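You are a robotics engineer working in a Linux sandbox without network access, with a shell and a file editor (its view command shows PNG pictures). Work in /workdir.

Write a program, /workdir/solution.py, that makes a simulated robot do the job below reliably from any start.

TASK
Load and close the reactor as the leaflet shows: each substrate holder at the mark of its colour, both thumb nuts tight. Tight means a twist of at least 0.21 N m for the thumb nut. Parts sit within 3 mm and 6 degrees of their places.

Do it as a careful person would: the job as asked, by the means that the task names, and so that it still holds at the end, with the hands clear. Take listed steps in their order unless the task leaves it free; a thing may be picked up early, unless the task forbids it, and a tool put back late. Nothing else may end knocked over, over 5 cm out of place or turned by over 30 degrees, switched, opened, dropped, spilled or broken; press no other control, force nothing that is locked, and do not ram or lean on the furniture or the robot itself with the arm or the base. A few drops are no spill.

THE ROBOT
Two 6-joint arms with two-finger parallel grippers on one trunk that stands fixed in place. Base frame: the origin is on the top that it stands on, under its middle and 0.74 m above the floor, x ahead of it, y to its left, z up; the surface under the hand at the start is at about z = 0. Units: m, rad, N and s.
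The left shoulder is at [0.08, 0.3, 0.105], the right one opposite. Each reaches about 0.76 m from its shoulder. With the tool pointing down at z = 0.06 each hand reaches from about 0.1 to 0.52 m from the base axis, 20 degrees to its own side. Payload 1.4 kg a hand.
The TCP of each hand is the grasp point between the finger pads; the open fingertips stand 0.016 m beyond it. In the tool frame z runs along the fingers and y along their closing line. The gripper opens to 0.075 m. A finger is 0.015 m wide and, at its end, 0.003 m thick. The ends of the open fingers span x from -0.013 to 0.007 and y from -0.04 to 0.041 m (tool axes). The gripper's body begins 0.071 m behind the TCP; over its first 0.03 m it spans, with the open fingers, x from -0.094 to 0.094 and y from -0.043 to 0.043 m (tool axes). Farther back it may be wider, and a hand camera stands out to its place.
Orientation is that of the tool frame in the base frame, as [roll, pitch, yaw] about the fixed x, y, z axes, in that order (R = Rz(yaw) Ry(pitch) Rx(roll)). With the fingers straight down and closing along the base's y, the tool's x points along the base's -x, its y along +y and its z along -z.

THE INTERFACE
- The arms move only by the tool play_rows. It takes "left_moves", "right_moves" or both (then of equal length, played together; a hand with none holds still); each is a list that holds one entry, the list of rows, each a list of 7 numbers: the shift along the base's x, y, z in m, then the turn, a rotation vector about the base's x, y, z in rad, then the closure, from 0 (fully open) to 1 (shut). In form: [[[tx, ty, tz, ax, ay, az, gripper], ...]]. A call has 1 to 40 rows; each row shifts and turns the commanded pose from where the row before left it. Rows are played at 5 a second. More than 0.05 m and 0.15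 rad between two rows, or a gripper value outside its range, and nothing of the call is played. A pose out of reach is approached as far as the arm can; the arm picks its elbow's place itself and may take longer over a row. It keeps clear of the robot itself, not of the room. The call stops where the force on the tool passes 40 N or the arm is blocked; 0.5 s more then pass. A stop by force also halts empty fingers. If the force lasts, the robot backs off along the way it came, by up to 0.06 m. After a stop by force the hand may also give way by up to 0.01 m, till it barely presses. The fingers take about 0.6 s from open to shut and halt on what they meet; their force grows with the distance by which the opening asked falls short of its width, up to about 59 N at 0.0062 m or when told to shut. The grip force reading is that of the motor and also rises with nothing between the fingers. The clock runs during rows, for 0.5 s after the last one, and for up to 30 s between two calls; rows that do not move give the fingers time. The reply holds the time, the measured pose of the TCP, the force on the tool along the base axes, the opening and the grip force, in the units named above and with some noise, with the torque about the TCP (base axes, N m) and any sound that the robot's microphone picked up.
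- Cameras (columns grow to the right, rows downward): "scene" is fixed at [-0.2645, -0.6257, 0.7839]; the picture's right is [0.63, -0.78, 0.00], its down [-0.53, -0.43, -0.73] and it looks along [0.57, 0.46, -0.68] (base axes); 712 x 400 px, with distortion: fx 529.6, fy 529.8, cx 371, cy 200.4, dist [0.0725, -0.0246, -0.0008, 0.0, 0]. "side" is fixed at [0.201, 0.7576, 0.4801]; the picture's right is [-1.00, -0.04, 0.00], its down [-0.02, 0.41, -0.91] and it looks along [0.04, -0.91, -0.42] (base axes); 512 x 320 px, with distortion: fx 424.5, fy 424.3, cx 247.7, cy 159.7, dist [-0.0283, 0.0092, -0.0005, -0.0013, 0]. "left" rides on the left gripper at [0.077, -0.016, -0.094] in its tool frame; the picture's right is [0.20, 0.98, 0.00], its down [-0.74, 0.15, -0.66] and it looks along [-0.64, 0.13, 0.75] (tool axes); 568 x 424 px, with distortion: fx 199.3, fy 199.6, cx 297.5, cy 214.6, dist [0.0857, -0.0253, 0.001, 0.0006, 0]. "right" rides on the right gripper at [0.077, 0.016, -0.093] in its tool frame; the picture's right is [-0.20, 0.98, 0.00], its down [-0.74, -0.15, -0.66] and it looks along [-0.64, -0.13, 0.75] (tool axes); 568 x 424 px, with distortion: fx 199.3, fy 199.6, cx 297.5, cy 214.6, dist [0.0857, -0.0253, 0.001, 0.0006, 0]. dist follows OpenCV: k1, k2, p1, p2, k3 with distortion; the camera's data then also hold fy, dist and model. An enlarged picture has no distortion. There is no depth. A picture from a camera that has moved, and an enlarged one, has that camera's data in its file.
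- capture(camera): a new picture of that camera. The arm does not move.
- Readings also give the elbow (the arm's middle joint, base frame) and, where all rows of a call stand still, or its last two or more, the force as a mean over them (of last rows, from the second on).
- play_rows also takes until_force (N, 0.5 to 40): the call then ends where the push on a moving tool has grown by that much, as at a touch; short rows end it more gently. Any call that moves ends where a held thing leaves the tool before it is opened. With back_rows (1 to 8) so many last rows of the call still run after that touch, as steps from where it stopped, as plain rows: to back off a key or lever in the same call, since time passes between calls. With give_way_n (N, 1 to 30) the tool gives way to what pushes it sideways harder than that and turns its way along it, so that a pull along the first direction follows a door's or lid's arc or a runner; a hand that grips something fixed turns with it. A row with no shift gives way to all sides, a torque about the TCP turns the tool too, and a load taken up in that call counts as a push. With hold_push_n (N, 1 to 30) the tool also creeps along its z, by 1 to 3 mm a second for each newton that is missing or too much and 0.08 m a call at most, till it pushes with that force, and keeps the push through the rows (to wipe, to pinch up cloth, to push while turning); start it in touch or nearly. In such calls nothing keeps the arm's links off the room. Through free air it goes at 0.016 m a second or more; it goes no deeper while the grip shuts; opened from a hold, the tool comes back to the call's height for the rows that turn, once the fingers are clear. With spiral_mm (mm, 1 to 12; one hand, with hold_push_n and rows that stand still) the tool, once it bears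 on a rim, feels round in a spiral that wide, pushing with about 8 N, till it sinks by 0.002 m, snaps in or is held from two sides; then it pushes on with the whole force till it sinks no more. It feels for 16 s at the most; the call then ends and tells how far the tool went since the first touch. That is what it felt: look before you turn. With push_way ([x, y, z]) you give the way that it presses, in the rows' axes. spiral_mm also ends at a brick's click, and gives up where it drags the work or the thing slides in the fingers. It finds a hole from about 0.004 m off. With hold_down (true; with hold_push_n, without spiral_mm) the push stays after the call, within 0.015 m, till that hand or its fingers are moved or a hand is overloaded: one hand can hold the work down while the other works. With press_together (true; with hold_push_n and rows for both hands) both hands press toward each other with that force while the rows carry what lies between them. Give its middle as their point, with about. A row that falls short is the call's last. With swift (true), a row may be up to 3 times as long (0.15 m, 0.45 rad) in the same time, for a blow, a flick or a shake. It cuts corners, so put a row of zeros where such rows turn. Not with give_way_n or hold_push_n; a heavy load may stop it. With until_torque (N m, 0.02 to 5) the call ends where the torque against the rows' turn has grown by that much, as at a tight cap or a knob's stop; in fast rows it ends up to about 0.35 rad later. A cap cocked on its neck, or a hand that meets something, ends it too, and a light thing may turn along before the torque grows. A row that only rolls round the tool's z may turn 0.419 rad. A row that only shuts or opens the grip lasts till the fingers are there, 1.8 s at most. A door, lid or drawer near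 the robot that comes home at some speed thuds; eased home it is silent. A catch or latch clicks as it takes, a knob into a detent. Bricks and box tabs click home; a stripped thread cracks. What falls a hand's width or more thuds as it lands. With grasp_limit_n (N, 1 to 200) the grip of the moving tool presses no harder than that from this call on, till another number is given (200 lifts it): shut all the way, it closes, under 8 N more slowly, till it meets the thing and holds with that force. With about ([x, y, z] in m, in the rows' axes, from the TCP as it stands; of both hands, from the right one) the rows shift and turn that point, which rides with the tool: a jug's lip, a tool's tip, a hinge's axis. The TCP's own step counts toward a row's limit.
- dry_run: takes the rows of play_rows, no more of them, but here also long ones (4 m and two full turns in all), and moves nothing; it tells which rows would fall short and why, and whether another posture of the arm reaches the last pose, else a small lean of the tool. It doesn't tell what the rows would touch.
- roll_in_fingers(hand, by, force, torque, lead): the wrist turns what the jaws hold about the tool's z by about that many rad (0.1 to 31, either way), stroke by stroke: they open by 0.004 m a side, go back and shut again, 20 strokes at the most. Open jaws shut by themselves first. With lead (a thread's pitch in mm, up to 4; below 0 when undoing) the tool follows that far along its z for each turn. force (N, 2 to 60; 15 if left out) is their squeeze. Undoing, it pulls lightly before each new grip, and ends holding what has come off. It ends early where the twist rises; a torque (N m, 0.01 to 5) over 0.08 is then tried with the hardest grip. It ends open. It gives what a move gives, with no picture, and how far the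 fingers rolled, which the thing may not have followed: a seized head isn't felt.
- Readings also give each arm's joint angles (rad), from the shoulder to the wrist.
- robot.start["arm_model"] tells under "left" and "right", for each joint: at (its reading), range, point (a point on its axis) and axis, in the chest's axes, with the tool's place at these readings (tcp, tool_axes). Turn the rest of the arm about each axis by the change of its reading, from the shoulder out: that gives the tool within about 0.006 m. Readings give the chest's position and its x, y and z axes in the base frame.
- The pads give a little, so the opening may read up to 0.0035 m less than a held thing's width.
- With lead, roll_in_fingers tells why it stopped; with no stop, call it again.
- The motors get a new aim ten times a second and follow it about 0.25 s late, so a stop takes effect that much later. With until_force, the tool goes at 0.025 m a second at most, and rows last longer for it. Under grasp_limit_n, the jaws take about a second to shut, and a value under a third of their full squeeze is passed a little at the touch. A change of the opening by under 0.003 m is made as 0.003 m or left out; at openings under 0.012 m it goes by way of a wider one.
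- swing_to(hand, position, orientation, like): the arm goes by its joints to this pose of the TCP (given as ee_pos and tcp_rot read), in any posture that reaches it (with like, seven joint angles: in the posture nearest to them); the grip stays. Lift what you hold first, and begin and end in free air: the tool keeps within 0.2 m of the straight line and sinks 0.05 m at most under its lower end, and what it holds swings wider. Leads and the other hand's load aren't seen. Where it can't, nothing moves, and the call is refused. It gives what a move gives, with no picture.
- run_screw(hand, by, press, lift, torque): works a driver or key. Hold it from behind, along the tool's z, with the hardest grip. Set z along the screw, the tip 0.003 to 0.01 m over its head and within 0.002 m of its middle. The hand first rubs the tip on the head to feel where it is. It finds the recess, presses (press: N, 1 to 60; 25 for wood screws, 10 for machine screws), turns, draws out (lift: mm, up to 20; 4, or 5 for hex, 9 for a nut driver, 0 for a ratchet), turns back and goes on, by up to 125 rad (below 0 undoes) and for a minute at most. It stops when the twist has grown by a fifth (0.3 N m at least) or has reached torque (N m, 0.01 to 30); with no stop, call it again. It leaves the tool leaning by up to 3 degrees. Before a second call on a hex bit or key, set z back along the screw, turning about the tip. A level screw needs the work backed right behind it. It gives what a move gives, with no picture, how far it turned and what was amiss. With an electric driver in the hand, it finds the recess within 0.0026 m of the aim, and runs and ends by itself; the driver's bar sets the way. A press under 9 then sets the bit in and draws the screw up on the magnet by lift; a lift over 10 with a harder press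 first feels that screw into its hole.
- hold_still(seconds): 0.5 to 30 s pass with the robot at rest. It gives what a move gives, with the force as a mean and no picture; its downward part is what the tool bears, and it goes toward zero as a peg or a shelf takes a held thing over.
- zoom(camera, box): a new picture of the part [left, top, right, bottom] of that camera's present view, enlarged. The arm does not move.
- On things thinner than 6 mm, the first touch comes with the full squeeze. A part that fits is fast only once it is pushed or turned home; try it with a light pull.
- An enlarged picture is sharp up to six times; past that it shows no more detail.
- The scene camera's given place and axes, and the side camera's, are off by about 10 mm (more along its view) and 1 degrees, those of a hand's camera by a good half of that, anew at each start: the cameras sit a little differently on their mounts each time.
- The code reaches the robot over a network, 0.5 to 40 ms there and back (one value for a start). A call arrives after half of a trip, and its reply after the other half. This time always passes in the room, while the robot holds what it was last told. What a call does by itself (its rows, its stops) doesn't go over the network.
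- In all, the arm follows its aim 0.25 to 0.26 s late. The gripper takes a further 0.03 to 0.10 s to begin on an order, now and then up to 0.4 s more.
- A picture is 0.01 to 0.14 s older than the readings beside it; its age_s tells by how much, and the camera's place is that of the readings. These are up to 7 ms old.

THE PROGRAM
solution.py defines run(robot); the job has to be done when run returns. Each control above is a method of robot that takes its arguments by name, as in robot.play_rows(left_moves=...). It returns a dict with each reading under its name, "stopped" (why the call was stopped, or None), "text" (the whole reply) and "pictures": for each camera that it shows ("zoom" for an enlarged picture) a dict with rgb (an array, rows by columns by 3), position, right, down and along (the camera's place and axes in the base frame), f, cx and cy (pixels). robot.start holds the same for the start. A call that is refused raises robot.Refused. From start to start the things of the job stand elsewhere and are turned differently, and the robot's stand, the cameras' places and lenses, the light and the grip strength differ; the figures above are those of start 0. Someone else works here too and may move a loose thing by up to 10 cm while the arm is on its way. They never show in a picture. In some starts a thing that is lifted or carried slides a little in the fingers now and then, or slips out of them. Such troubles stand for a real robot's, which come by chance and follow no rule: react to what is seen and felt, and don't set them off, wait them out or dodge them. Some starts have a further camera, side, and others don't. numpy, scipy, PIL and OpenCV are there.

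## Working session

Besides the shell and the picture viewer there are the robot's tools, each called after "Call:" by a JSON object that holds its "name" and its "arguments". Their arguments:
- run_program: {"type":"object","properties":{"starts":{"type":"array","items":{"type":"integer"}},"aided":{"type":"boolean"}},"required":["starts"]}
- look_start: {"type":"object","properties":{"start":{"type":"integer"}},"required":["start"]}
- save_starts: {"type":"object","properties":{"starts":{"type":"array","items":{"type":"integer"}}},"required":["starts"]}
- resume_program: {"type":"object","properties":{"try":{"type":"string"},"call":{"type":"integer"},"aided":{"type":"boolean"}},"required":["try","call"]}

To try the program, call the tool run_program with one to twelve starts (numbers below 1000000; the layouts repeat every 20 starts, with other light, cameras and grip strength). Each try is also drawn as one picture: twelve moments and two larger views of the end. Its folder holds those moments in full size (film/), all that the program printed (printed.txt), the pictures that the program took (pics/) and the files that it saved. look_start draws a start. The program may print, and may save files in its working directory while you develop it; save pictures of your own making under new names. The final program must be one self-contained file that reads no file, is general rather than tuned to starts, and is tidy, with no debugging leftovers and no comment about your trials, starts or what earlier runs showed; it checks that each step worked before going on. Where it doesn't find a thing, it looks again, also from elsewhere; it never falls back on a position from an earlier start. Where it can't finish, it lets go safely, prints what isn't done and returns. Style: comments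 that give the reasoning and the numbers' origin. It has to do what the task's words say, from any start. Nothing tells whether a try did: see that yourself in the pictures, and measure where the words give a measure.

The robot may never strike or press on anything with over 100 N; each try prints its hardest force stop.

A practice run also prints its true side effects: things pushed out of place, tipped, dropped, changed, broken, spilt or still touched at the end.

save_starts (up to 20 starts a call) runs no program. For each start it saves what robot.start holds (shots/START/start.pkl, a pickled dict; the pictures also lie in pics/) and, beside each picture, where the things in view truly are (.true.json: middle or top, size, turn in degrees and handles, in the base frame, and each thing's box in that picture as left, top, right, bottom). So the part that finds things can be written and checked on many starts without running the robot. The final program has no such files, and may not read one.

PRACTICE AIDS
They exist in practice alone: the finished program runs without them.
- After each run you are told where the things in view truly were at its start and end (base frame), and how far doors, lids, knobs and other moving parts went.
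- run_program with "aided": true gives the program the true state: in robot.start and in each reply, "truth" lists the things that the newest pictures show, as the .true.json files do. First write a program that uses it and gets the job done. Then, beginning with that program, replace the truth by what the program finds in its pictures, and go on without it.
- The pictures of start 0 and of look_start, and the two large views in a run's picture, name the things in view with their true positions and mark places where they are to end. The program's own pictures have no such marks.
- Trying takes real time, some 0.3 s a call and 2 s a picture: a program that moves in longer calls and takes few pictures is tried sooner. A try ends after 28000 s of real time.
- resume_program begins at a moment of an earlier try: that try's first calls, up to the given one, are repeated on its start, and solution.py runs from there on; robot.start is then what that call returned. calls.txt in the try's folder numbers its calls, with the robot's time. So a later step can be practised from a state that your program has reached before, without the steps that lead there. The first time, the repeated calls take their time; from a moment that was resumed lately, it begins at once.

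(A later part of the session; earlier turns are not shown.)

```bash
cd /workdir && cat src/68_plan.py | grep -v '#DBG$'; sed -n 18,219p src/30_fit.py | grep -v '#DBG$'
```

```text
# ---------------------------------------------------------------------------------------------
# Planning how to hold a part
# ---------------------------------------------------------------------------------------------

ROOM_TO_PICK = 16 * MM  # by how much the fingers stand wider than the part
ROOM_TO_LET_GO = 7 * MM
LEANS = np.arange(-115, 116, 5) * DEG
REGRIP = 4.0  # the cost of setting a part down and taking it anew
# Ways to pick a part, for ever tighter spots: the fingers' play, brushing, and the cost.
PICKS = ((ROOM_TO_PICK, 0.0, 0.0), (ROOM_TO_LET_GO, 0.0, 1.5 * REGRIP), (5 * MM, 3.5 * MM, 6 * REGRIP))


def grasp(kind, lean, middle=0.0):
    """The tool's pose in a part's frame, leant about the fingers' closing line. The part's axis
    runs through the middle (tool x) of the pads' stretch that touches it. That stretch lies at the
    part's end, for between a holder's ends there is glass."""
    tool = pose(rot(EY * (math.pi + lean))) @ pose(at=(-middle, 0, max(kind.bite / 2, 5 * MM) - FINGERTIP))
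    _, back, front, _, _ = FINGER[-1]
    lowest = apply(tool, [(back * MM, 0, FINGERTIP), (front * MM, 0, FINGERTIP)])[:, 2].min()
    return shifted(tool, UP * (kind.half - kind.bite - lowest))


def around(frame, kind):
    """The frames that a part could as well have."""
    return np.vstack([frame @ end @ turns_about(2, np.zeros(3), kind.turns) for end in kind.ends])


def awkwardness(room, tools, opening, stroke=0.015, thinning=1, brushing=0.0):
    """The cost of each tool pose: infinite where the hand does not fit, or cannot rise by stroke.
    Brushing is how much of its safety margin the hand may use up."""
    arm, costs = room.arm, np.full(tools.shape[:-2], math.inf)
    downward = tools[..., 2, 2] < -0.3
    tools = tools[downward]
    joints, raised = arm.joints_for(tools), arm.joints_for(pose(at=UP * stroke) @ tools)
    spare = np.minimum(arm.linkage.spare(joints), arm.linkage.spare(raised))
    wide, gap = np.zeros((2, len(tools)))
    good = (spare > 0.06) & (np.abs(joints[:, 5]) < arm.linkage.range[5, 1] - 0.27)  # room for a twist
    wide[good] = room.arm_gap(joints[good], with_fingers=False)
    good = wide > 4 * MM
    skin = hand_shape(opening).skin[::thinning]
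    margins = np.clip(-0.1 * skin[:, 2], 0, 5 * MM)  # only the fingertips are guided by sight
    good[good] = room.gap(spread(tools[good], skin), margins, horizon=2 * MM) > 0.8 * MM - brushing
    # Raised a little, the fingertips are clear of what the part stands on, and the gap that is
    # left is the one to its neighbours.
    gap[good] = room.gap(spread(tools[good], skin) + 10 * MM * UP, horizon=12 * MM)
    cost = (5 * MM / np.maximum(gap, MM)) ** 3 + (6 * MM / np.maximum(wide, MM)) ** 2 + (0.06 / spare) ** 2
    cost += (np.maximum(1.15 - raised[:, 2], 0) / 0.15) ** 2  # a stretched arm is clumsy and feels forces poorly
    cost += 2 * (1 + tools[:, 2, 2]) + 8 * tools[:, 2, 1] ** 2  # best from above, closing level
    costs[downward] = np.where(gap > 2.5 * MM - brushing / 4, cost, math.inf)
    return costs


def seating_costs(room, kind, seat, holds):
    """The tool poses with which each hold could put the part home, and their costs."""
    tools = around(shifted(seat, 4 * MM * UP), kind) @ holds[..., None, :, :]
    costs = awkwardness(room, tools, kind.width + ROOM_TO_LET_GO, kind.entry - kind.seat + 2 * MM)
    if kind is NUT:  # it is turned on by one notch before it is let go
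        costs = np.maximum(costs, np.roll(costs, 1, axis=-1))
    return tools, costs + (np.arccos(np.clip(-tools[..., 2, 2], -1, 1)) / (16 * DEG)) ** 2


def settling_angle(kind, frame):
    """How far from the frame a part may be tilted when it is let go: under half of what topples it."""
    topples = math.atan2(kind.width / 2, kind.half)
    return 0.45 * (topples if abs(frame[2, 2]) > 0.5 else math.pi / 2 - topples) * (kind is not BAR) + 0.01


class Planner(Store):
    def seat(self, kind, x):
        """A part's frame when it is home, x along the block."""
        return self.block.frame @ pose(at=(x, 0, kind.seat + kind.half))

    def free_places(self, part, footprint, count):
        """Level places with room for the footprint, well apart; those on the way to the block first."""
        points = GRID[(np.abs(GRID[..., 0] - 0.33) < 0.16) & (np.abs(GRID[..., 1]) < 0.5)]
        cloud, covered = self.room(self.arms[0], [part]).tree.data, points + footprint[:, None]
        room = cKDTree(cloud[cloud[:, 2] > BOARD_TOP + MM, :2]).query(covered[..., :2])[0].min(0)
        levels = np.array([self.levels(each) for each in covered])
        detour = sum(np.linalg.norm(points - body.at, axis=1) for body in (part, self.block))
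        merit = (1 + np.minimum(room, 0.055) - 0.1 * detour) * (np.ptp(levels, axis=0) == 0) * (room > 9 * MM)
        places = []
        while merit.any() and len(places) < count:
            places.append(points[merit.argmax()] + levels[0, merit.argmax()] * UP)
            merit[np.linalg.norm(points - places[-1], axis=1) < 0.08] = 0
        return places

    def stopovers(self, part):
        """For each way to set the part down at a free place, the frames that it could as well have."""
        kind, ways, size = part.kind, [], part.shape.corners.max(0)
        headings = [rot(UP * angle) for angle in np.arange(0, 360, 30) * DEG]
        if kind is BAR:
            footprint = np.array(list(itertools.product(np.linspace(-1, 1, 13), (-1, 1), [0]))) * (size + 5 * MM)
            return [around(pose(turn, place + kind.half * UP), kind)
                    for turn in headings[:6] for place in self.free_places(part, footprint @ turn.T, 5)]
        for place in self.free_places(part, disc(np.zeros(3), norm(size) + 5 * MM), 9):
            ways.append(around(pose(at=place + kind.half * UP), kind)[::len(kind.turns) // 12])
            if part.axis[2] < -0.3:  # one that is on its head may have to be moved before it can be turned
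                ways.append(ways[-1] @ FLIP)
            ways += [pose(turn @ rot(EY * math.pi / 2), place + kind.width / 2 * UP)
                     @ turns_about(2, np.zeros(3), np.array([0, math.pi])) for turn in headings]
        return ways

    def plan(self, part, x):
        """The next move toward having the part home at x: the arm, its hold on the part, its opening,
        and where to set the part down, or None if it can go straight in. A part that lies on its side
        or its head, or that the fitting arm cannot reach, needs one to three such stopovers."""
        kind, rooms = part.kind, [self.room(arm, [part], alone=True) for arm in self.arms]
        holds = np.array([[end @ grasp(kind, lean) for lean in LEANS] for end in (np.eye(4), FLIP)])
        opening = kind.width + ROOM_TO_PICK
        # Costs are tabled by arm, by the end that is held, and by lean.
        tools = around(part.frame, kind) @ holds[:, :, None]
        picks = np.array([[cost + awkwardness(room, tools, kind.width + play, brushing=brushing) for room in rooms]
                          for play, brushing, cost in PICKS])
        plays, picks = np.array(PICKS)[picks.argmin(0), 0], picks.min(0)
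        for failed in self.failed_picks:
            picks += REGRIP * np.exp(-(((tools - failed) / [0.6, 0.6, 0.6, 0.02]) ** 2).sum((-1, -2)))
        home = np.array([seating_costs(room, kind, self.seat(kind, x), holds)[1].min(-1) for room in rooms])
        onward, ways = home[None], [None]
        if (picks.min(-1) + home).min() > picks.min() + home.min() + REGRIP:
            ways += self.stopovers(part)
            takes = np.array([[awkwardness(room, frames @ holds[:, :, None], opening, thinning=3).min(-1)
                               for room in rooms] for frames in ways[1:]]).reshape(-1, *home.shape)
            # Setting a part down tilted needs the tool pose of a neighbouring lean.
            tilts = np.abs(LEANS - LEANS[:, None]) / np.reshape(
                [settling_angle(kind, frames[0]) for frames in ways[1:]], (-1, 1, 1, 1, 1))
            puts = (takes[..., None, :] + np.where(tilts > 1, math.inf, 2 * tilts ** 2)).min(-1)
            for _ in range(3):
                later = (takes + onward.min(0)).min((1, 2, 3), keepdims=True)
                onward = np.vstack([home[None], puts + REGRIP + later])
        totals = picks + onward.min(0)[..., None]
        side, end, lean, turn = np.unravel_index(totals.argmin(), totals.shape)
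        if totals.min() == math.inf:
            raise Trouble(f'there is no way to take the {part.name} to its place')
        way = ways[onward[:, side, end, lean].argmin()]
        opening = kind.width + plays[side, end, lean, turn]
        return self.arms[side], inverse(part.frame) @ tools[end, lean, turn], opening, None if way is None else way[0]

    def landing(self, arm, frame):
        """The best tool pose for setting the held part down at the frame, as it is held now."""
        kind, most = arm.held.kind, settling_angle(arm.held.kind, frame)
        tilts = np.linspace(-1.3, 1.3, 11) * most  # the part may have pivoted since the plan was made
        frames = around(frame, kind) @ np.array([pose(rot(arm.grip[1, :3] * tilt)) for tilt in tilts])[:, None]
        lowest = spread(frames, kind.shape.corners)[..., 2].min(-1)
        frames[..., 2, 3] += apply(frame, kind.shape.corners)[:, 2].min() - lowest
        tools = frames @ inverse(arm.grip)
        costs = awkwardness(self.room(arm), pose(at=2 * MM * UP) @ tools, kind.width + ROOM_TO_PICK)
        costs += 2 * (tilts[:, None] / most) ** 2
        if costs.min() == math.inf:
            raise Trouble(f'the {arm.held.name} cannot be set down as it is held')
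        return tools.reshape(-1, 4, 4)[costs.argmin()]



    @property
    def corners(self):
        return apply(self.frame, self.shape.corners)

    @property
    def dots(self):
        """Some sixty points spread over the surface."""
        skin = self.shape.skin
        return apply(self.frame, skin[np.linspace(0, len(skin) - 1, 61).astype(int)])

    def is_buried(self, others):
        """Whether it lies deeper in one of the others than an error of height could explain."""
        return any((solid.distance(apply(inverse(body.frame), self.dots + 8 * MM * UP)) < -2 * MM).mean() > 0.1
                   for body in others for solid in body.shape.solids)

    def hides(self, eye, points, grow):
        back = inverse(self.frame)
        eye, points = apply(back, eye), apply(back, points)
        hidden = np.zeros(len(points), bool)
        for solid in self.shape.solids:
            hidden |= solid.hides(eye, points, grow)
        return hidden

    def edges_in(self, view, others=()):
        """Points, directions (both in the body's axes) and weights of the edges in view."""
        edges = self.shape.edges
        sight = unit(apply(inverse(self.frame), view.at) - edges[:, :3])
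        first, second = (sight * edges[:, 6:9]).sum(1), (sight * edges[:, 9:12]).sum(1)
        # A crease next to a face that is seen edge-on can't be told from the outline.
        weights = np.where(first * second < 0, 1.0, edges[:, 12] * (np.minimum(first, second) > 0.1))
        if self.shape.mouth is not None:  # the floor of a well shows only through its mouth
            radius, floor, mouth = self.shape.mouth
            passing = edges[:, :2] + sight[:, :2] * (mouth - floor) / np.maximum(sight[:, 2:], 1e-3)
            weights[np.isclose(edges[:, 2], floor) & (np.linalg.norm(passing, axis=1) > radius - MM)] = 0
        edges, weights = edges[weights > 0], weights[weights > 0]
        points = apply(self.frame, edges[:, :3])
        shown = view.contains(points)
        for body in [self] * (len(self.shape.solids) > 1) + [other for other in others if other is not self]:
            grow = -0.15 * MM if body is self else 0.7 * MM
            shown[shown] = ~body.hides(view.at, points[shown], grow)
        return edges[shown, :3], edges[shown, 3:6], weights[shown]


class Part(Body):
    def __init__(self, kind, frame, colour=None):
        super().__init__(kind.shape, frame)
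        self.kind, self.colour = kind, colour
        self.place = None  # along the block, once it has been put in
        self.taken_from = frame
        self.sight = UP  # toward where it was last seen from
        self.support, self.evidence = 0.0, 0.0  # how well that picture bore it out

    @property
    def name(self):
        return f'{self.colour} {self.kind.name}' if self.colour else self.kind.name


def joined(bodies):
    """The bodies as one, with the frame of the first."""
    shape = Shape(bodies[0].shape.spacing)
    for body in bodies:
        into = inverse(bodies[0].frame) @ body.frame
        edges = body.shape.edges.copy()
        edges[:, :12] = (edges[:, :12].reshape(-1, 4, 3) @ into[:3, :3].T).reshape(-1, 12)
        edges[:, :3] += into[:3, 3]
        shape.edges = np.vstack([shape.edges, edges])
        shape.solids += [Solid(apply(into, solid.corners)) for solid in body.shape.solids]
    return Body(shape, bodies[0].frame)


class View:
    """A picture without distortion; frame holds its right, down and along axes and its place."""

    def __init__(self, picture, frame):
        self.rgb = picture['rgb']
        self.focal = picture['f']
        self.centre = np.array([picture['cx'], picture['cy']]) - 0.5  # given from the pixels' corner
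        self.size = np.array(self.rgb.shape[1::-1])
        self.frame = frame
        # A lens blurs light, not grey levels: only in light does an edge keep its place.
        self.light = cv2.GaussianBlur(self.rgb.astype(np.float32) ** 2, (0, 0), 0.8)

    @property
    def at(self):
        return self.frame[:3, 3]

    def project(self, points):
        local = (points - self.at) @ self.frame[:3, :3]
        return self.focal * local[..., :2] / np.maximum(local[..., 2:], MM) + self.centre

    def rays(self, pixels):
        flat = (np.asarray(pixels) - self.centre) / self.focal
        return unit(flat @ self.frame[:3, :2].T + self.frame[:3, 2])

    def on_level(self, pixels, height):
        rays = self.rays(pixels)
        return self.at + rays * (height - self.at[2]) / np.minimum(rays[..., 2:], -1e-3)

    def contains(self, points, border=4):
        pixels = self.project(points)
        return ((pixels > border) & (pixels < self.size - 1 - border)).all(-1)

    def pixels_per_metre(self, point):
        return self.focal / max((point - self.at) @ self.frame[:3, 2], 0.03)

    def sample(self, pixels, image=None):
        return cv2.remap(self.light if image is None else image, pixels.astype(np.float32), None,
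                         cv2.INTER_LINEAR, borderMode=cv2.BORDER_REPLICATE)

    def edge_normals(self, points, directions):
        """Pixels of edge points, the edges' normals in the picture, and by how many pixels each
        edge moves across itself per metre that its point moves."""
        pixels = self.project(points)
        along = unit(self.project(points + 1e-4 * directions) - pixels)
        normals = along[:, ::-1] * [1, -1]
        depth = (points - self.at) @ self.frame[:3, 2]
        rate = np.c_[self.focal * normals, -((pixels - self.centre) * normals).sum(1)]
        return pixels, normals, rate @ self.frame[:3, :3].T / depth[:, None]

    def nearest_edges(self, pixels, normals, reach):
        """Offset of the likeliest edge along each normal, and how distinct it is (0 to 1)."""
        steps = np.arange(-math.ceil(reach) - 2, math.ceil(reach) + 3)
        line = pixels[:, None] + steps[:, None] * normals[:, None]
        aside = 1.5 * (normals[:, ::-1] * [1, -1])[:, None]
        left, middle, right = (self.sample(line + k * aside) for k in (-1, 0, 1))
        profile = (left + middle + right) / 3
        across = np.linalg.norm(profile[:, 2:] - profile[:, :-2], axis=2) / 2
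        lengthwise = np.linalg.norm(right - left, axis=2)[:, 2:-2] / 3
        before, here, after = across[:, :-2], across[:, 1:-1], across[:, 2:]
        # Grain gives slopes of about 1 grey level a pixel; an edge that runs askew counts less.
        slope = (here - 1.5 * lengthwise) / (2 * np.sqrt(profile[:, 2:-2].mean(2) + 25))
        slope = np.maximum(slope - 0.7, 0) * ((here >= before) & (here > after))
        distinct = slope / (slope + 3)
        best = (distinct * np.exp(-0.7 * (steps[2:-2] / reach) ** 2)).argmax(1)
        pick = np.arange(len(pixels)), best
        bend = np.minimum(before[pick] - 2 * here[pick] + after[pick], -1e-6)
        fine = np.clip(0.5 * (before[pick] - after[pick]) / bend, -0.5, 0.5)
        return steps[2:-2][best] + fine, distinct[pick]


def leeway(shift, turn, axes=np.eye(3)):
    """Inverse covariance of a pose from its spreads (one number, or one for each of the axes)."""
    both = np.kron(np.eye(2), axes)
    return both @ np.diag(np.concatenate([np.ones(3) * shift, np.ones(3) * turn]) ** -2.0) @ both.T


def fit(views, bodies, free, reaches, others=()):
    """Move the views and bodies in free ({thing: leeway}) until the bodies' edges lie on those
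    in the pictures. Edges are sought within each of the reaches (m) in turn.
    Returns the covariance of each pose that was moved."""
    slot = {thing: slice(6 * i, 6 * i + 6) for i, thing in enumerate(free)}
    expected = {thing: thing.frame for thing in free}
    scene = list(bodies) + list(others)
    for reach in reaches:
        matches = []
        for view, body in itertools.product(views, bodies):
            points, directions, weights = body.edges_in(view, scene)
            if len(points) < 6:
                continue
            pixels, normals, _ = view.edge_normals(apply(body.frame, points),
                                                   directions @ body.frame[:3, :3].T)
            width = np.clip(reach * view.pixels_per_metre(body.at), 1.5, 60)
            offsets, distinct = view.nearest_edges(pixels, normals, width)
            matches.append((view, body, points, directions, pixels + offsets[:, None] * normals,
                            weights * distinct, width))
        for tighten in (1.0, 0.5, 0.3):
            matrix, vector = np.zeros((6 * len(free),) * 2), np.zeros(6 * len(free))
            for thing, weight in free.items():
                matrix[slot[thing], slot[thing]] = weight
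                vector[slot[thing]] = weight @ step_between(thing.frame, expected[thing])
            for view, body, points, directions, found, weights, width in matches:
                points = apply(body.frame, points)
                pixels, normals, rate = view.edge_normals(points, directions @ body.frame[:3, :3].T)
                misses = ((found - pixels) * normals).sum(1)
                rows = np.zeros((len(points), len(vector)))
                for thing, sign in ((body, 1), (view, -1)):
                    if thing in slot:
                        rows[:, slot[thing]] = sign * np.c_[rate, np.cross(points - thing.at, rate)]
                # Neighbouring points share their errors, so each counts as good to 1.5 pixels only.
                trust = weights / (1 + (misses / (tighten * width)) ** 2) ** 2 / max(1.5, width / 3) ** 2
                matrix += rows.T @ (rows * trust[:, None])
                vector += rows.T @ (misses * trust)
            step = np.linalg.solve(matrix, vector)
            for thing in free:
                thing.frame = moved(thing.frame, step[slot[thing]])
    covariance = np.linalg.inv(matrix)
    return {thing: covariance[slot[thing], slot[thing]] for thing in free}


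def support(view, body, others=(), within=0.6 * MM):
    """The share of the body's visible edges that the picture bears out, and their length (mm)."""
    points, directions, weights = body.edges_in(view, others)
    if len(points) < 6:
        return 0.0, 0
    pixels, normals, _ = view.edge_normals(apply(body.frame, points), directions @ body.frame[:3, :3].T)
    width = max(1.2, within * view.pixels_per_metre(body.at))
    offsets, distinct = view.nearest_edges(pixels, normals, width)
    borne_out = np.minimum(2.5 * distinct, 1) * (np.abs(offsets) < width)
    return float(borne_out @ weights / weights.sum()), weights.sum() * body.shape.spacing
```

```bash
cd /workdir && cp solution.py dev/final_v1.py && md5sum solution.py
```

```text
ef603a50f3b6b5f9590e1cd9f31d506a  solution.py
```

Call:
{"name": "run_program", "arguments": {"starts": [161,162,164,165,166,169,172,173,174,176,177,179], "aided": false}}

```text
start 161: the program ran to its end; ended at 2190 s after 1173 calls; force stops 0; side effects: none; picture: runs/036_start161/film.png
truly, at the start (base frame, m): reactor block middle [0.323, -0.102, 0.058], turned 71.0 degrees; white liner middle [0.367, 0.278, 0.034], turned 39.0 degrees; blue substrate holder middle [0.224, 0.197, 0.038], turned -35.0 degrees; liner lid middle [0.285, 0.256, 0.021], turned 108.0 degrees; white liner middle [0.38, 0.186, 0.034], turned -94.0 degrees; orange substrate holder middle [0.23, 0.097, 0.038], turned -90.0 degrees; liner lid middle [0.305, 0.17, 0.021], turned -90.0 degrees; white liner middle [0.458, 0.127, 0.018], turned 95.0 degrees; green substrate holder middle [0.23, 0.243, 0.038], turned -90.0 degrees; liner lid middle [0.305, 0.097, 0.021], turned -90.0 degrees; clamp bar middle [0.345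, -0.385, 0.024], turned -90.0 degrees; disc spring pack middle [0.255, -0.295, 0.014], turned -90.0 degrees; disc spring pack middle [0.405, -0.306, 0.006], turned -21.0 degrees; thumb nut middle [0.198, -0.37, 0.013], turned -31.0 degrees; thumb nut middle [0.286, -0.479, 0.017], turned -145.0 degrees; reactor leaflet middle [0.562, -0.307, 0.133], turned -84.0 degrees
truly, at the end (base frame, m): reactor block middle [0.323, -0.102, 0.058], turned 72.0 degrees; white liner middle [0.306, -0.155, 0.046], turned -122.0 degrees; blue substrate holder middle [0.307, -0.155, 0.054], turned -55.0 degrees; liner lid middle [0.34, -0.048, 0.078], turned 40.0 degrees; white liner middle [0.323, -0.101, 0.046], turned -73.0 degrees; orange substrate holder middle [0.323, -0.102, 0.054], turned 105.0 degrees; liner lid middle [0.323, -0.101, 0.078], turned 175.0 degrees; white liner middle [0.34, -0.048, 0.046], turned -122.0 degrees; liner lid middle [0.305, -0.155, 0.078], turned -127.0 degrees; clamp bar middle [0.322, -0.1, 0.094], turned 72.0 degrees; disc spring pack middle [0.292, -0.195, 0.103], turned -47.0 degrees; disc spring pack middle [0.354, -0.008, 0.103], turned 19.0 degrees; thumb nut middle [0.354, -0.009, 0.118], turned -177.0 degrees; thumb nut middle [0.292, -0.194, 0.118], turned 121.0 degrees; blue t-shirt middle [0.237, 0.473, 0.044], its own corners (two of the hem, then the upper outer ends) [[0.143, 0.464, 0.003], [0.247, 0.491, 0.002], [0.156, 0.344, 0.012], [0.168, 0.532, 0.001]], the middle of its top edge [0.347, 0.44, 0.005], 12% lying open; clamp board middle [0.295, -0.385, 0.01], turned -90.0 degrees
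Looking again: the right arm stopped: stopped in row 14 (right hand): the held thing left the tool; the commanded pose is now the measured one.
Looking again: the right arm stopped: stopped in row 4 (right hand): the held thing left the tool; the commanded pose is now the measured one.
The reactor is loaded and closed.

start 162: the program ran to its end; ended at 1821 s after 1115 calls; force stops 0; side effects: none; picture: runs/036_start162/film.png
truly, at the start (base frame, m): reactor block middle [0.339, -0.022, 0.058], turned 13.0 degrees; white liner middle [0.461, 0.328, 0.034], turned 66.0 degrees; blue substrate holder middle [0.286, 0.221, 0.038], turned -89.0 degrees; liner lid middle [0.379, 0.296, 0.021], turned -89.0 degrees; white liner middle [0.434, 0.251, 0.034], turned -6.0 degrees; orange substrate holder middle [0.271, 0.147, 0.038], turned 171.0 degrees; liner lid middle [0.361, 0.222, 0.021], turned -89.0 degrees; white liner middle [0.437, 0.15, 0.034], turned -89.0 degrees; green substrate holder middle [0.3, 0.282, 0.038], turned 150.0 degrees; liner lid middle [0.362, 0.149, 0.021], turned -89.0 degrees; clamp bar middle [0.402, -0.336, 0.024], turned -87.0 degrees; disc spring pack middle [0.317, -0.221, 0.014], turned -43.0 degrees; disc spring pack middle [0.246, -0.267, 0.006], turned 36.0 degrees; thumb nut middle [0.243, -0.328, 0.009], turned -18.0 degrees; thumb nut middle [0.316, -0.43, 0.017], turned -87.0 degrees; clamp board middle [0.352, -0.338, 0.01], turned -87.0 degrees
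truly, at the end (base frame, m): reactor block middle [0.339, -0.021, 0.058], turned 13.0 degrees; white liner middle [0.393, -0.008, 0.046], turned 44.0 degrees; blue substrate holder middle [0.284, -0.033, 0.054], turned -131.0 degrees; liner lid middle [0.393, -0.007, 0.077], turned -142.0 degrees; white liner middle [0.338, -0.021, 0.046], turned -46.0 degrees; liner lid middle [0.338, -0.021, 0.077], turned 66.0 degrees; white liner middle [0.284, -0.034, 0.046], turned -125.0 degrees; green substrate holder middle [0.393, -0.008, 0.054], turned 114.0 degrees; liner lid middle [0.284, -0.034, 0.077], turned -110.0 degrees; clamp bar middle [0.338, -0.021, 0.093], turned 13.0 degrees; disc spring pack middle [0.243, -0.044, 0.103], turned -16.0 degrees; disc spring pack middle [0.433, 0.002, 0.103], turned 103.0 degrees; thumb nut middle [0.243, -0.043, 0.117], turned 19.0 degrees; thumb nut middle [0.434, 0.001, 0.117], turned -126.0 degrees; blue t-shirt middle [0.287, 0.523, 0.044], its own corners (two of the hem, then the upper outer ends) [[0.193, 0.514, 0.003], [0.297, 0.541, 0.002], [0.206, 0.394, 0.012], [0.218, 0.582, 0.001]], the middle of its top edge [0.397, 0.49, 0.005], 12% lying open; clamp board middle [0.354, -0.337, 0.01], turned -89.0 degrees
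The reactor is loaded and closed.

start 164: the program ran to its end; ended at 1890 s after 1023 calls; force stops 0; side effects: none; picture: runs/036_start164/film.png
truly, at the start (base frame, m): reactor block middle [0.273, -0.151, 0.058], turned -6.0 degrees; white liner middle [0.391, 0.216, 0.034], turned -93.0 degrees; blue substrate holder middle [0.243, 0.134, 0.038], turned 14.0 degrees; liner lid middle [0.316, 0.22, 0.021], turned -93.0 degrees; white liner middle [0.41, 0.133, 0.034], turned 177.0 degrees; orange substrate holder middle [0.251, 0.082, 0.038], turned -111.0 degrees; liner lid middle [0.312, 0.147, 0.021], turned -93.0 degrees; white liner middle [0.383, 0.071, 0.034], turned -93.0 degrees; green substrate holder middle [0.241, 0.224, 0.038], turned -93.0 degrees; liner lid middle [0.309, 0.074, 0.021], turned -93.0 degrees; clamp bar middle [0.336, -0.426, 0.024], turned -90.0 degrees; disc spring pack middle [0.259, -0.304, 0.014], turned 28.0 degrees; disc spring pack middle [0.223, -0.453, 0.014], turned -80.0 degrees; thumb nut middle [0.408, -0.401, 0.009], turned -74.0 degrees; thumb nut middle [0.282, -0.514, 0.017], turned -143.0 degrees; liner board middle [0.312, 0.147, 0.004], turned -93.0 degrees
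truly, at the end (base frame, m): reactor block middle [0.273, -0.151, 0.058], turned -6.0 degrees; white liner middle [0.328, -0.157, 0.046], turned 45.0 degrees; blue substrate holder middle [0.218, -0.145, 0.054], turned -15.0 degrees; liner lid middle [0.328, -0.157, 0.078], turned -138.0 degrees; white liner middle [0.273, -0.151, 0.046], turned 115.0 degrees; orange substrate holder middle [0.274, -0.151, 0.054], turned 51.0 degrees; liner lid middle [0.274, -0.151, 0.078], turned -125.0 degrees; white liner middle [0.217, -0.145, 0.046], turned 92.0 degrees; green substrate holder middle [0.328, -0.158, 0.054], turned -75.0 degrees; liner lid middle [0.217, -0.145, 0.078], turned 2.0 degrees; clamp bar middle [0.272, -0.15, 0.094], turned -6.0 degrees; disc spring pack middle [0.37, -0.162, 0.103], turned -2.0 degrees; disc spring pack middle [0.175, -0.14, 0.103], turned -31.0 degrees; thumb nut middle [0.175, -0.141, 0.118], turned -11.0 degrees; thumb nut middle [0.37, -0.161, 0.118], turned -124.0 degrees; blue t-shirt middle [0.237, 0.423, 0.044], its own corners (two of the hem, then the upper outer ends) [[0.143, 0.414, 0.003], [0.247, 0.441, 0.002], [0.156, 0.294, 0.012], [0.168, 0.482, 0.001]], the middle of its top edge [0.347, 0.39, 0.005], 12% lying open
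Looking again: the left arm cannot reach there.
Looking again: the left arm cannot reach there.
The reactor is loaded and closed.

start 165: the program ran to its end; ended at 1839 s after 1034 calls; force stops 0; side effects: none; picture: runs/036_start165/film.png
truly, at the start (base frame, m): reactor block middle [0.348, -0.086, 0.058], turned -2.0 degrees; white liner middle [0.443, 0.331, 0.034], turned 10.0 degrees; blue substrate holder middle [0.253, 0.216, 0.038], turned 108.0 degrees; liner lid middle [0.362, 0.301, 0.021], turned -144.0 degrees; white liner middle [0.445, 0.253, 0.034], turned 90.0 degrees; orange substrate holder middle [0.247, 0.145, 0.038], turned -52.0 degrees; liner lid middle [0.351, 0.221, 0.021], turned -88.0 degrees; white liner middle [0.429, 0.152, 0.034], turned -88.0 degrees; green substrate holder middle [0.25, 0.294, 0.038], turned 140.0 degrees; liner lid middle [0.328, 0.149, 0.021], turned -91.0 degrees; clamp bar middle [0.41, -0.336, 0.024], turned -94.0 degrees; disc spring pack middle [0.337, -0.209, 0.014], turned 141.0 degrees; disc spring pack middle [0.262, -0.352, 0.011], turned -54.0 degrees; thumb nut middle [0.36, -0.344, 0.017], turned -165.0 degrees; thumb nut middle [0.314, -0.42, 0.017], turned -94.0 degrees; clamp board middle [0.36, -0.333, 0.01], turned -94.0 degrees
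truly, at the end (base frame, m): reactor block middle [0.348, -0.085, 0.058], turned -1.0 degrees; white liner middle [0.404, -0.086, 0.046], turned -14.0 degrees; blue substrate holder middle [0.292, -0.083, 0.054], turned 34.0 degrees; liner lid middle [0.404, -0.087, 0.078], turned 12.0 degrees; white liner middle [0.349, -0.085, 0.046], turned 110.0 degrees; orange substrate holder middle [0.348, -0.086, 0.054], turned -81.0 degrees; liner lid middle [0.348, -0.085, 0.078], turned -66.0 degrees; white liner middle [0.292, -0.084, 0.046], turned -138.0 degrees; green substrate holder middle [0.404, -0.086, 0.054], turned -6.0 degrees; liner lid middle [0.292, -0.084, 0.078], turned 83.0 degrees; clamp bar middle [0.347, -0.085, 0.094], turned -1.0 degrees; disc spring pack middle [0.25, -0.084, 0.103], turned 105.0 degrees; disc spring pack middle [0.446, -0.087, 0.103], turned -161.0 degrees; thumb nut middle [0.25, -0.083, 0.118], turned 124.0 degrees; thumb nut middle [0.446, -0.087, 0.118], turned -152.0 degrees; blue t-shirt middle [0.287, 0.523, 0.044], its own corners (two of the hem, then the upper outer ends) [[0.193, 0.514, 0.003], [0.297, 0.541, 0.002], [0.206, 0.394, 0.012], [0.218, 0.582, 0.001]], the middle of its top edge [0.397, 0.49, 0.005], 12% lying open
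The reactor is loaded and closed.

start 166: the program ran to its end; ended at 1728 s after 967 calls; force stops 0; side effects: none; picture: runs/036_start166/film.png
truly, at the start (base frame, m): reactor block middle [0.26, -0.101, 0.058], turned 121.0 degrees; white liner middle [0.406, 0.231, 0.034], turned -98.0 degrees; blue substrate holder middle [0.243, 0.162, 0.038], turned -104.0 degrees; liner lid middle [0.307, 0.254, 0.021], turned -180.0 degrees; white liner middle [0.374, 0.183, 0.034], turned -98.0 degrees; orange substrate holder middle [0.19, 0.138, 0.038], turned -147.0 degrees; liner lid middle [0.3, 0.193, 0.021], turned -98.0 degrees; white liner middle [0.364, 0.111, 0.034], turned -98.0 degrees; green substrate holder middle [0.223, 0.278, 0.038], turned -137.0 degrees; liner lid middle [0.29, 0.121, 0.021], turned -98.0 degrees; clamp bar middle [0.371, -0.383, 0.024], turned -89.0 degrees; disc spring pack middle [0.252, -0.275, 0.014], turned -36.0 degrees; disc spring pack middle [0.302, -0.389, 0.014], turned -88.0 degrees; thumb nut middle [0.238, -0.423, 0.017], turned 136.0 degrees; thumb nut middle [0.304, -0.481, 0.017], turned 16.0 degrees; reactor leaflet middle [0.56, -0.299, 0.133], turned -93.0 degrees
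truly, at the end (base frame, m): reactor block middle [0.26, -0.101, 0.058], turned 121.0 degrees; white liner middle [0.231, -0.053, 0.046], turned 10.0 degrees; blue substrate holder middle [0.289, -0.149, 0.054], turned -151.0 degrees; liner lid middle [0.231, -0.053, 0.078], turned -138.0 degrees; white liner middle [0.259, -0.101, 0.046], turned -1.0 degrees; orange substrate holder middle [0.259, -0.101, 0.054], turned -180.0 degrees; liner lid middle [0.259, -0.101, 0.078], turned -161.0 degrees; white liner middle [0.288, -0.149, 0.046], turned -178.0 degrees; green substrate holder middle [0.231, -0.053, 0.054], turned -124.0 degrees; liner lid middle [0.288, -0.149, 0.078], turned 86.0 degrees; clamp bar middle [0.258, -0.101, 0.094], turned -59.0 degrees; disc spring pack middle [0.31, -0.185, 0.103], turned 110.0 degrees; disc spring pack middle [0.209, -0.016, 0.103], turned 153.0 degrees; thumb nut middle [0.31, -0.185, 0.118], turned -174.0 degrees; thumb nut middle [0.21, -0.017, 0.118], turned 57.0 degrees; blue t-shirt middle [0.237, 0.473, 0.044], its own corners (two of the hem, then the upper outer ends) [[0.143, 0.464, 0.003], [0.247, 0.491, 0.002], [0.156, 0.344, 0.012], [0.168, 0.532, 0.001]], the middle of its top edge [0.347, 0.44, 0.005], 12% lying open
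Looking again: the block is not where it was.
The reactor is loaded and closed.

start 169: the program ran to its end; ended at 1850 s after 1089 calls; force stops 0; side effects: none; picture: runs/036_start169/film.png
truly, at the start (base frame, m): reactor block middle [0.36, -0.052, 0.058], turned -170.0 degrees; white liner middle [0.38, 0.243, 0.034], turned -87.0 degrees; blue substrate holder middle [0.211, 0.161, 0.038], turned 4.0 degrees; liner lid middle [0.292, 0.247, 0.021], turned -85.0 degrees; white liner middle [0.373, 0.181, 0.034], turned -85.0 degrees; orange substrate holder middle [0.244, 0.123, 0.038], turned -168.0 degrees; liner lid middle [0.298, 0.175, 0.021], turned -85.0 degrees; white liner middle [0.379, 0.108, 0.034], turned -85.0 degrees; green substrate holder middle [0.209, 0.257, 0.038], turned -152.0 degrees; liner lid middle [0.304, 0.102, 0.021], turned -85.0 degrees; clamp bar middle [0.362, -0.371, 0.024], turned -82.0 degrees; disc spring pack middle [0.292, -0.286, 0.014], turned 102.0 degrees; disc spring pack middle [0.221, -0.331, 0.014], turned 154.0 degrees; thumb nut middle [0.252, -0.42, 0.017], turned -163.0 degrees; thumb nut middle [0.196, -0.462, 0.009], turned -70.0 degrees; clamp board middle [0.313, -0.378, 0.01], turned -82.0 degrees
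truly, at the end (base frame, m): reactor block middle [0.359, -0.05, 0.058], turned -170.0 degrees; white liner middle [0.304, -0.06, 0.046], turned 72.0 degrees; blue substrate holder middle [0.415, -0.04, 0.054], turned -37.0 degrees; liner lid middle [0.304, -0.06, 0.077], turned 65.0 degrees; white liner middle [0.359, -0.05, 0.046], turned -136.0 degrees; orange substrate holder middle [0.36, -0.051, 0.054], turned 165.0 degrees; liner lid middle [0.359, -0.05, 0.077], turned 44.0 degrees; white liner middle [0.414, -0.041, 0.046], turned -94.0 degrees; green substrate holder middle [0.304, -0.06, 0.054], turned -145.0 degrees; liner lid middle [0.414, -0.041, 0.077], turned -110.0 degrees; clamp bar middle [0.36, -0.05, 0.093], turned 10.0 degrees; disc spring pack middle [0.456, -0.033, 0.102], turned 43.0 degrees; disc spring pack middle [0.263, -0.068, 0.103], turned 15.0 degrees; thumb nut middle [0.456, -0.034, 0.117], turned -65.0 degrees; thumb nut middle [0.263, -0.067, 0.118], turned -15.0 degrees; blue t-shirt middle [0.237, 0.473, 0.044], its own corners (two of the hem, then the upper outer ends) [[0.143, 0.464, 0.003], [0.247, 0.491, 0.002], [0.156, 0.344, 0.012], [0.168, 0.532, 0.001]], the middle of its top edge [0.347, 0.44, 0.005], 12% lying open
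The reactor is loaded and closed.

start 172: the program ran to its end; ended at 1840 s after 1017 calls; force stops 0; side effects: none; picture: runs/036_start172/film.png
truly, at the start (base frame, m): reactor block middle [0.318, -0.089, 0.058], turned -107.0 degrees; white liner middle [0.383, 0.269, 0.034], turned -88.0 degrees; blue substrate holder middle [0.252, 0.201, 0.038], turned -44.0 degrees; liner lid middle [0.308, 0.266, 0.021], turned -88.0 degrees; white liner middle [0.419, 0.206, 0.034], turned 178.0 degrees; orange substrate holder middle [0.206, 0.141, 0.038], turned -107.0 degrees; liner lid middle [0.311, 0.193, 0.021], turned -88.0 degrees; white liner middle [0.389, 0.123, 0.034], turned -88.0 degrees; green substrate holder middle [0.22, 0.281, 0.038], turned -147.0 degrees; liner lid middle [0.297, 0.12, 0.021], turned 2.0 degrees; clamp bar middle [0.367, -0.429, 0.024], turned -89.0 degrees; disc spring pack middle [0.268, -0.269, 0.006], turned 128.0 degrees; disc spring pack middle [0.244, -0.378, 0.014], turned 9.0 degrees; thumb nut middle [0.321, -0.423, 0.017], turned 6.0 degrees; thumb nut middle [0.191, -0.429, 0.009], turned -66.0 degrees; reactor leaflet middle [0.573, -0.301, 0.133], turned -89.0 degrees
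truly, at the end (base frame, m): reactor block middle [0.318, -0.089, 0.058], turned -107.0 degrees; white liner middle [0.302, -0.143, 0.046], turned -122.0 degrees; blue substrate holder middle [0.334, -0.036, 0.054], turned 160.0 degrees; liner lid middle [0.303, -0.143, 0.078], turned 132.0 degrees; white liner middle [0.317, -0.089, 0.046], turned 136.0 degrees; orange substrate holder middle [0.317, -0.088, 0.054], turned 77.0 degrees; liner lid middle [0.318, -0.088, 0.077], turned 84.0 degrees; white liner middle [0.333, -0.036, 0.046], turned 39.0 degrees; green substrate holder middle [0.302, -0.143, 0.054], turned -56.0 degrees; liner lid middle [0.333, -0.036, 0.077], turned -28.0 degrees; clamp bar middle [0.317, -0.089, 0.093], turned 73.0 degrees; disc spring pack middle [0.345, 0.006, 0.102], turned -29.0 degrees; disc spring pack middle [0.289, -0.183, 0.103], turned 177.0 degrees; thumb nut middle [0.346, 0.005, 0.117], turned 87.0 degrees; thumb nut middle [0.29, -0.183, 0.118], turned 9.0 degrees; blue t-shirt middle [0.237, 0.473, 0.044], its own corners (two of the hem, then the upper outer ends) [[0.143, 0.464, 0.003], [0.247, 0.491, 0.002], [0.156, 0.344, 0.012], [0.168, 0.532, 0.001]], the middle of its top edge [0.347, 0.44, 0.005], 12% lying open
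The reactor is loaded and closed.

start 173: the program ran to its end; ended at 1686 s after 991 calls; force stops 0; side effects: none; picture: runs/036_start173/film.png
truly, at the start (base frame, m): reactor block middle [0.295, -0.017, 0.058], turned -36.0 degrees; white liner middle [0.38, 0.293, 0.034], turned -90.0 degrees; blue substrate holder middle [0.292, 0.275, 0.038], turned -66.0 degrees; liner lid middle [0.286, 0.339, 0.018], turned 175.0 degrees; white liner middle [0.38, 0.22, 0.034], turned -90.0 degrees; orange substrate holder middle [0.23, 0.227, 0.038], turned 25.0 degrees; liner lid middle [0.305, 0.22, 0.021], turned -90.0 degrees; white liner middle [0.38, 0.147, 0.034], turned -90.0 degrees; green substrate holder middle [0.223, 0.317, 0.038], turned 24.0 degrees; liner lid middle [0.305, 0.147, 0.021], turned -90.0 degrees; clamp bar middle [0.345, -0.335, 0.024], turned -90.0 degrees; disc spring pack middle [0.223, -0.217, 0.014], turned -77.0 degrees; disc spring pack middle [0.232, -0.273, 0.014], turned 99.0 degrees; thumb nut middle [0.395, -0.366, 0.01], turned -51.0 degrees; thumb nut middle [0.282, -0.392, 0.017], turned 74.0 degrees; reactor leaflet middle [0.551, -0.292, 0.133], turned -93.0 degrees
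truly, at the end (base frame, m): reactor block middle [0.295, -0.017, 0.058], turned -36.0 degrees; white liner middle [0.341, -0.05, 0.046], turned -110.0 degrees; blue substrate holder middle [0.25, 0.016, 0.054], turned 99.0 degrees; liner lid middle [0.34, -0.05, 0.078], turned -168.0 degrees; white liner middle [0.295, -0.017, 0.046], turned -134.0 degrees; orange substrate holder middle [0.294, -0.016, 0.054], turned 148.0 degrees; liner lid middle [0.294, -0.016, 0.078], turned -92.0 degrees; white liner middle [0.25, 0.016, 0.046], turned -158.0 degrees; green substrate holder middle [0.341, -0.05, 0.054], turned -80.0 degrees; liner lid middle [0.25, 0.016, 0.078], turned -142.0 degrees; clamp bar middle [0.294, -0.016, 0.094], turned 144.0 degrees; disc spring pack middle [0.375, -0.075, 0.103], turned 19.0 degrees; disc spring pack middle [0.215, 0.041, 0.103], turned 87.0 degrees; thumb nut middle [0.374, -0.075, 0.118], turned -36.0 degrees; thumb nut middle [0.216, 0.041, 0.118], turned 13.0 degrees; blue t-shirt middle [0.237, 0.522, 0.044], its own corners (two of the hem, then the upper outer ends) [[0.143, 0.514, 0.004], [0.247, 0.541, 0.002], [0.156, 0.393, 0.012], [0.168, 0.582, 0.001]], the middle of its top edge [0.347, 0.49, 0.005], 12% lying open
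The reactor is loaded and closed.

start 174: the program ran to its end; ended at 1909 s after 1070 calls; force stops 0; side effects: none; picture: runs/036_start174/film.png
truly, at the start (base frame, m): reactor block middle [0.315, 0.008, 0.058], turned -127.0 degrees; white liner middle [0.435, 0.38, 0.034], turned -169.0 degrees; blue substrate holder middle [0.305, 0.277, 0.038], turned -85.0 degrees; liner lid middle [0.376, 0.372, 0.021], turned -81.0 degrees; white liner middle [0.439, 0.28, 0.034], turned -152.0 degrees; orange substrate holder middle [0.311, 0.205, 0.038], turned -85.0 degrees; liner lid middle [0.379, 0.283, 0.021], turned -85.0 degrees; white liner middle [0.46, 0.217, 0.034], turned -85.0 degrees; green substrate holder middle [0.298, 0.35, 0.038], turned -85.0 degrees; liner lid middle [0.385, 0.211, 0.021], turned -85.0 degrees; clamp bar middle [0.414, -0.266, 0.024], turned -82.0 degrees; disc spring pack middle [0.291, -0.186, 0.014], turned -161.0 degrees; disc spring pack middle [0.371, -0.3, 0.014], turned 108.0 degrees; thumb nut middle [0.329, -0.303, 0.017], turned -82.0 degrees; thumb nut middle [0.287, -0.354, 0.017], turned 12.0 degrees; liner board middle [0.379, 0.283, 0.004], turned -85.0 degrees
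truly, at the end (base frame, m): reactor block middle [0.315, 0.008, 0.058], turned -127.0 degrees; white liner middle [0.281, -0.037, 0.046], turned -19.0 degrees; blue substrate holder middle [0.348, 0.053, 0.054], turned -109.0 degrees; liner lid middle [0.281, -0.037, 0.078], turned -144.0 degrees; white liner middle [0.315, 0.008, 0.046], turned 168.0 degrees; orange substrate holder middle [0.316, 0.008, 0.054], turned -118.0 degrees; liner lid middle [0.315, 0.007, 0.077], turned -124.0 degrees; white liner middle [0.348, 0.053, 0.046], turned -123.0 degrees; green substrate holder middle [0.28, -0.038, 0.054], turned -150.0 degrees; liner lid middle [0.348, 0.053, 0.077], turned 95.0 degrees; clamp bar middle [0.314, 0.008, 0.093], turned 53.0 degrees; disc spring pack middle [0.256, -0.071, 0.103], turned 64.0 degrees; thumb nut middle [0.373, 0.086, 0.117], turned 138.0 degrees; thumb nut middle [0.256, -0.07, 0.118], turned 28.0 degrees; blue t-shirt middle [0.287, 0.573, 0.044], its own corners (two of the hem, then the upper outer ends) [[0.193, 0.564, 0.003], [0.297, 0.591, 0.002], [0.206, 0.444, 0.012], [0.218, 0.632, 0.001]], the middle of its top edge [0.397, 0.54, 0.005], 12% lying open; yellow lens cloth middle [0.28, -0.582, 0.022], its own corners [[0.246, -0.501, 0.001], [0.237, -0.574, 0.018], [0.296, -0.715, 0.001], [0.249, -0.598, 0.028]], 18% lying open
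Looking again: the liner does not lie as it did.
Looking again: the liner is not where it was.
The reactor is loaded and closed.

start 176: the program ran to its end; ended at 2128 s after 1170 calls; force stops 0; side effects: none; picture: runs/036_start176/film.png
truly, at the start (base frame, m): reactor block middle [0.341, -0.052, 0.058], turned -7.0 degrees; white liner middle [0.284, 0.27, 0.034], turned -15.0 degrees; blue substrate holder middle [0.28, 0.22, 0.038], turned -90.0 degrees; liner lid middle [0.355, 0.293, 0.021], turned -90.0 degrees; white liner middle [0.43, 0.22, 0.034], turned -90.0 degrees; orange substrate holder middle [0.28, 0.147, 0.038], turned -90.0 degrees; liner lid middle [0.348, 0.154, 0.021], turned 143.0 degrees; white liner middle [0.505, 0.341, 0.018], turned -87.0 degrees; green substrate holder middle [0.315, 0.367, 0.012], turned 174.0 degrees; liner lid middle [0.423, 0.156, 0.021], turned -114.0 degrees; clamp bar middle [0.398, -0.303, 0.024], turned -84.0 degrees; disc spring pack middle [0.26, -0.215, 0.014], turned -105.0 degrees; disc spring pack middle [0.348, -0.333, 0.014], turned -66.0 degrees; thumb nut middle [0.262, -0.3, 0.017], turned 118.0 degrees; thumb nut middle [0.273, -0.41, 0.017], turned 9.0 degrees; clamp board middle [0.348, -0.308, 0.01], turned -84.0 degrees
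truly, at the end (base frame, m): reactor block middle [0.341, -0.051, 0.058], turned -7.0 degrees; white liner middle [0.341, -0.051, 0.046], turned 143.0 degrees; blue substrate holder middle [0.285, -0.044, 0.054], turned 93.0 degrees; liner lid middle [0.396, -0.059, 0.077], turned 154.0 degrees; white liner middle [0.285, -0.044, 0.046], turned -141.0 degrees; liner lid middle [0.284, -0.044, 0.077], turned -63.0 degrees; white liner middle [0.396, -0.059, 0.046], turned -19.0 degrees; green substrate holder middle [0.396, -0.057, 0.054], turned 31.0 degrees; liner lid middle [0.341, -0.05, 0.077], turned 13.0 degrees; clamp bar middle [0.34, -0.052, 0.093], turned -7.0 degrees; disc spring pack middle [0.243, -0.04, 0.103], turned 57.0 degrees; disc spring pack middle [0.437, -0.064, 0.103], turned -44.0 degrees; thumb nut middle [0.243, -0.039, 0.117], turned 169.0 degrees; thumb nut middle [0.438, -0.064, 0.117], turned 59.0 degrees; blue t-shirt middle [0.287, 0.523, 0.044], its own corners (two of the hem, then the upper outer ends) [[0.193, 0.514, 0.004], [0.297, 0.541, 0.002], [0.207, 0.393, 0.012], [0.218, 0.582, 0.001]], the middle of its top edge [0.397, 0.49, 0.005], 12% lying open; clamp board middle [0.348, -0.308, 0.01], turned -84.0 degrees
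Looking again: the green holder is not where it was.
Looking again: the right arm stopped: stopped in row 8 (right hand): the held thing left the tool; the commanded pose is now the measured one.
The reactor is loaded and closed.

start 177: the program ran to its end; ended at 2017 s after 1107 calls; force stops 0; side effects: none; picture: runs/036_start177/film.png
truly, at the start (base frame, m): reactor block middle [0.374, -0.206, 0.058], turned 100.0 degrees; white liner middle [0.425, 0.172, 0.034], turned -85.0 degrees; blue substrate holder middle [0.281, 0.087, 0.038], turned -85.0 degrees; liner lid middle [0.365, 0.162, 0.021], turned 2.0 degrees; white liner middle [0.503, 0.13, 0.018], turned -81.0 degrees; orange substrate holder middle [0.265, 0.014, 0.038], turned -125.0 degrees; liner lid middle [0.356, 0.093, 0.021], turned -85.0 degrees; white liner middle [0.436, 0.026, 0.034], turned -85.0 degrees; green substrate holder middle [0.249, 0.14, 0.038], turned 117.0 degrees; liner lid middle [0.362, 0.021, 0.021], turned -85.0 degrees; clamp bar middle [0.395, -0.485, 0.024], turned -90.0 degrees; disc spring pack middle [0.336, -0.376, 0.014], turned 44.0 degrees; disc spring pack middle [0.456, -0.523, 0.006], turned 125.0 degrees; thumb nut middle [0.248, -0.467, 0.013], turned -106.0 degrees; thumb nut middle [0.272, -0.575, 0.017], turned 47.0 degrees; blue t-shirt middle [0.287, 0.373, 0.044], its own corners (two of the hem, then the upper outer ends) [[0.193, 0.364, 0.003], [0.297, 0.391, 0.002], [0.206, 0.244, 0.012], [0.218, 0.432, 0.001]], the middle of its top edge [0.397, 0.34, 0.005], 12% lying open
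truly, at the end (base frame, m): reactor block middle [0.373, -0.207, 0.058], turned 101.0 degrees; white liner middle [0.373, -0.207, 0.046], turned 102.0 degrees; blue substrate holder middle [0.383, -0.262, 0.054], turned 78.0 degrees; liner lid middle [0.363, -0.152, 0.077], turned 86.0 degrees; white liner middle [0.363, -0.152, 0.046], turned -177.0 degrees; orange substrate holder middle [0.372, -0.206, 0.054], turned 43.0 degrees; liner lid middle [0.373, -0.207, 0.077], turned -120.0 degrees; white liner middle [0.384, -0.261, 0.046], turned -62.0 degrees; green substrate holder middle [0.362, -0.151, 0.054], turned 74.0 degrees; liner lid middle [0.383, -0.262, 0.077], turned 83.0 degrees; clamp bar middle [0.374, -0.207, 0.093], turned -79.0 degrees; disc spring pack middle [0.391, -0.303, 0.102], turned 11.0 degrees; disc spring pack middle [0.355, -0.11, 0.103], turned 154.0 degrees; thumb nut middle [0.355, -0.11, 0.117], turned 71.0 degrees; thumb nut middle [0.392, -0.303, 0.117], turned 121.0 degrees; blue t-shirt middle [0.287, 0.373, 0.044], its own corners (two of the hem, then the upper outer ends) [[0.193, 0.364, 0.003], [0.297, 0.391, 0.002], [0.206, 0.244, 0.012], [0.218, 0.432, 0.001]], the middle of its top edge [0.397, 0.34, 0.005], 12% lying open
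The reactor is loaded and closed.

start 179: the program ran to its end; ended at 1856 s after 1104 calls; force stops 0; side effects: none; picture: runs/036_start179/film.png
truly, at the start (base frame, m): reactor block middle [0.328, -0.044, 0.058], turned 78.0 degrees; white liner middle [0.45, 0.322, 0.034], turned -173.0 degrees; blue substrate holder middle [0.303, 0.195, 0.038], turned 56.0 degrees; liner lid middle [0.328, 0.338, 0.019], turned -55.0 degrees; white liner middle [0.43, 0.22, 0.034], turned -90.0 degrees; orange substrate holder middle [0.253, 0.162, 0.038], turned -173.0 degrees; liner lid middle [0.355, 0.22, 0.021], turned -90.0 degrees; white liner middle [0.43, 0.147, 0.034], turned -90.0 degrees; green substrate holder middle [0.304, 0.263, 0.038], turned -87.0 degrees; liner lid middle [0.355, 0.147, 0.021], turned -90.0 degrees; clamp bar middle [0.388, -0.334, 0.024], turned -89.0 degrees; disc spring pack middle [0.312, -0.216, 0.014], turned 8.0 degrees; disc spring pack middle [0.25, -0.247, 0.014], turned -150.0 degrees; thumb nut middle [0.251, -0.405, 0.017], turned -99.0 degrees; thumb nut middle [0.299, -0.426, 0.017], turned -89.0 degrees; clamp board middle [0.338, -0.335, 0.01], turned -89.0 degrees
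truly, at the end (base frame, m): reactor block middle [0.327, -0.044, 0.058], turned 78.0 degrees; white liner middle [0.339, 0.01, 0.046], turned -67.0 degrees; blue substrate holder middle [0.315, -0.1, 0.054], turned 26.0 degrees; liner lid middle [0.339, 0.01, 0.077], turned -20.0 degrees; white liner middle [0.327, -0.045, 0.046], turned -121.0 degrees; orange substrate holder middle [0.328, -0.046, 0.054], turned 165.0 degrees; liner lid middle [0.328, -0.044, 0.077], turned -115.0 degrees; white liner middle [0.316, -0.099, 0.046], turned -116.0 degrees; green substrate holder middle [0.34, 0.009, 0.054], turned 19.0 degrees; liner lid middle [0.316, -0.099, 0.077], turned -102.0 degrees; clamp bar middle [0.327, -0.044, 0.093], turned 78.0 degrees; disc spring pack middle [0.307, -0.14, 0.102], turned 175.0 degrees; disc spring pack middle [0.349, 0.052, 0.103], turned 157.0 degrees; thumb nut middle [0.306, -0.14, 0.117], turned 7.0 degrees; thumb nut middle [0.349, 0.051, 0.117], turned 178.0 degrees; blue t-shirt middle [0.287, 0.523, 0.044], its own corners (two of the hem, then the upper outer ends) [[0.193, 0.514, 0.003], [0.297, 0.541, 0.002], [0.206, 0.394, 0.012], [0.218, 0.582, 0.001]], the middle of its top edge [0.397, 0.49, 0.005], 12% lying open
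The reactor is loaded and closed.
```

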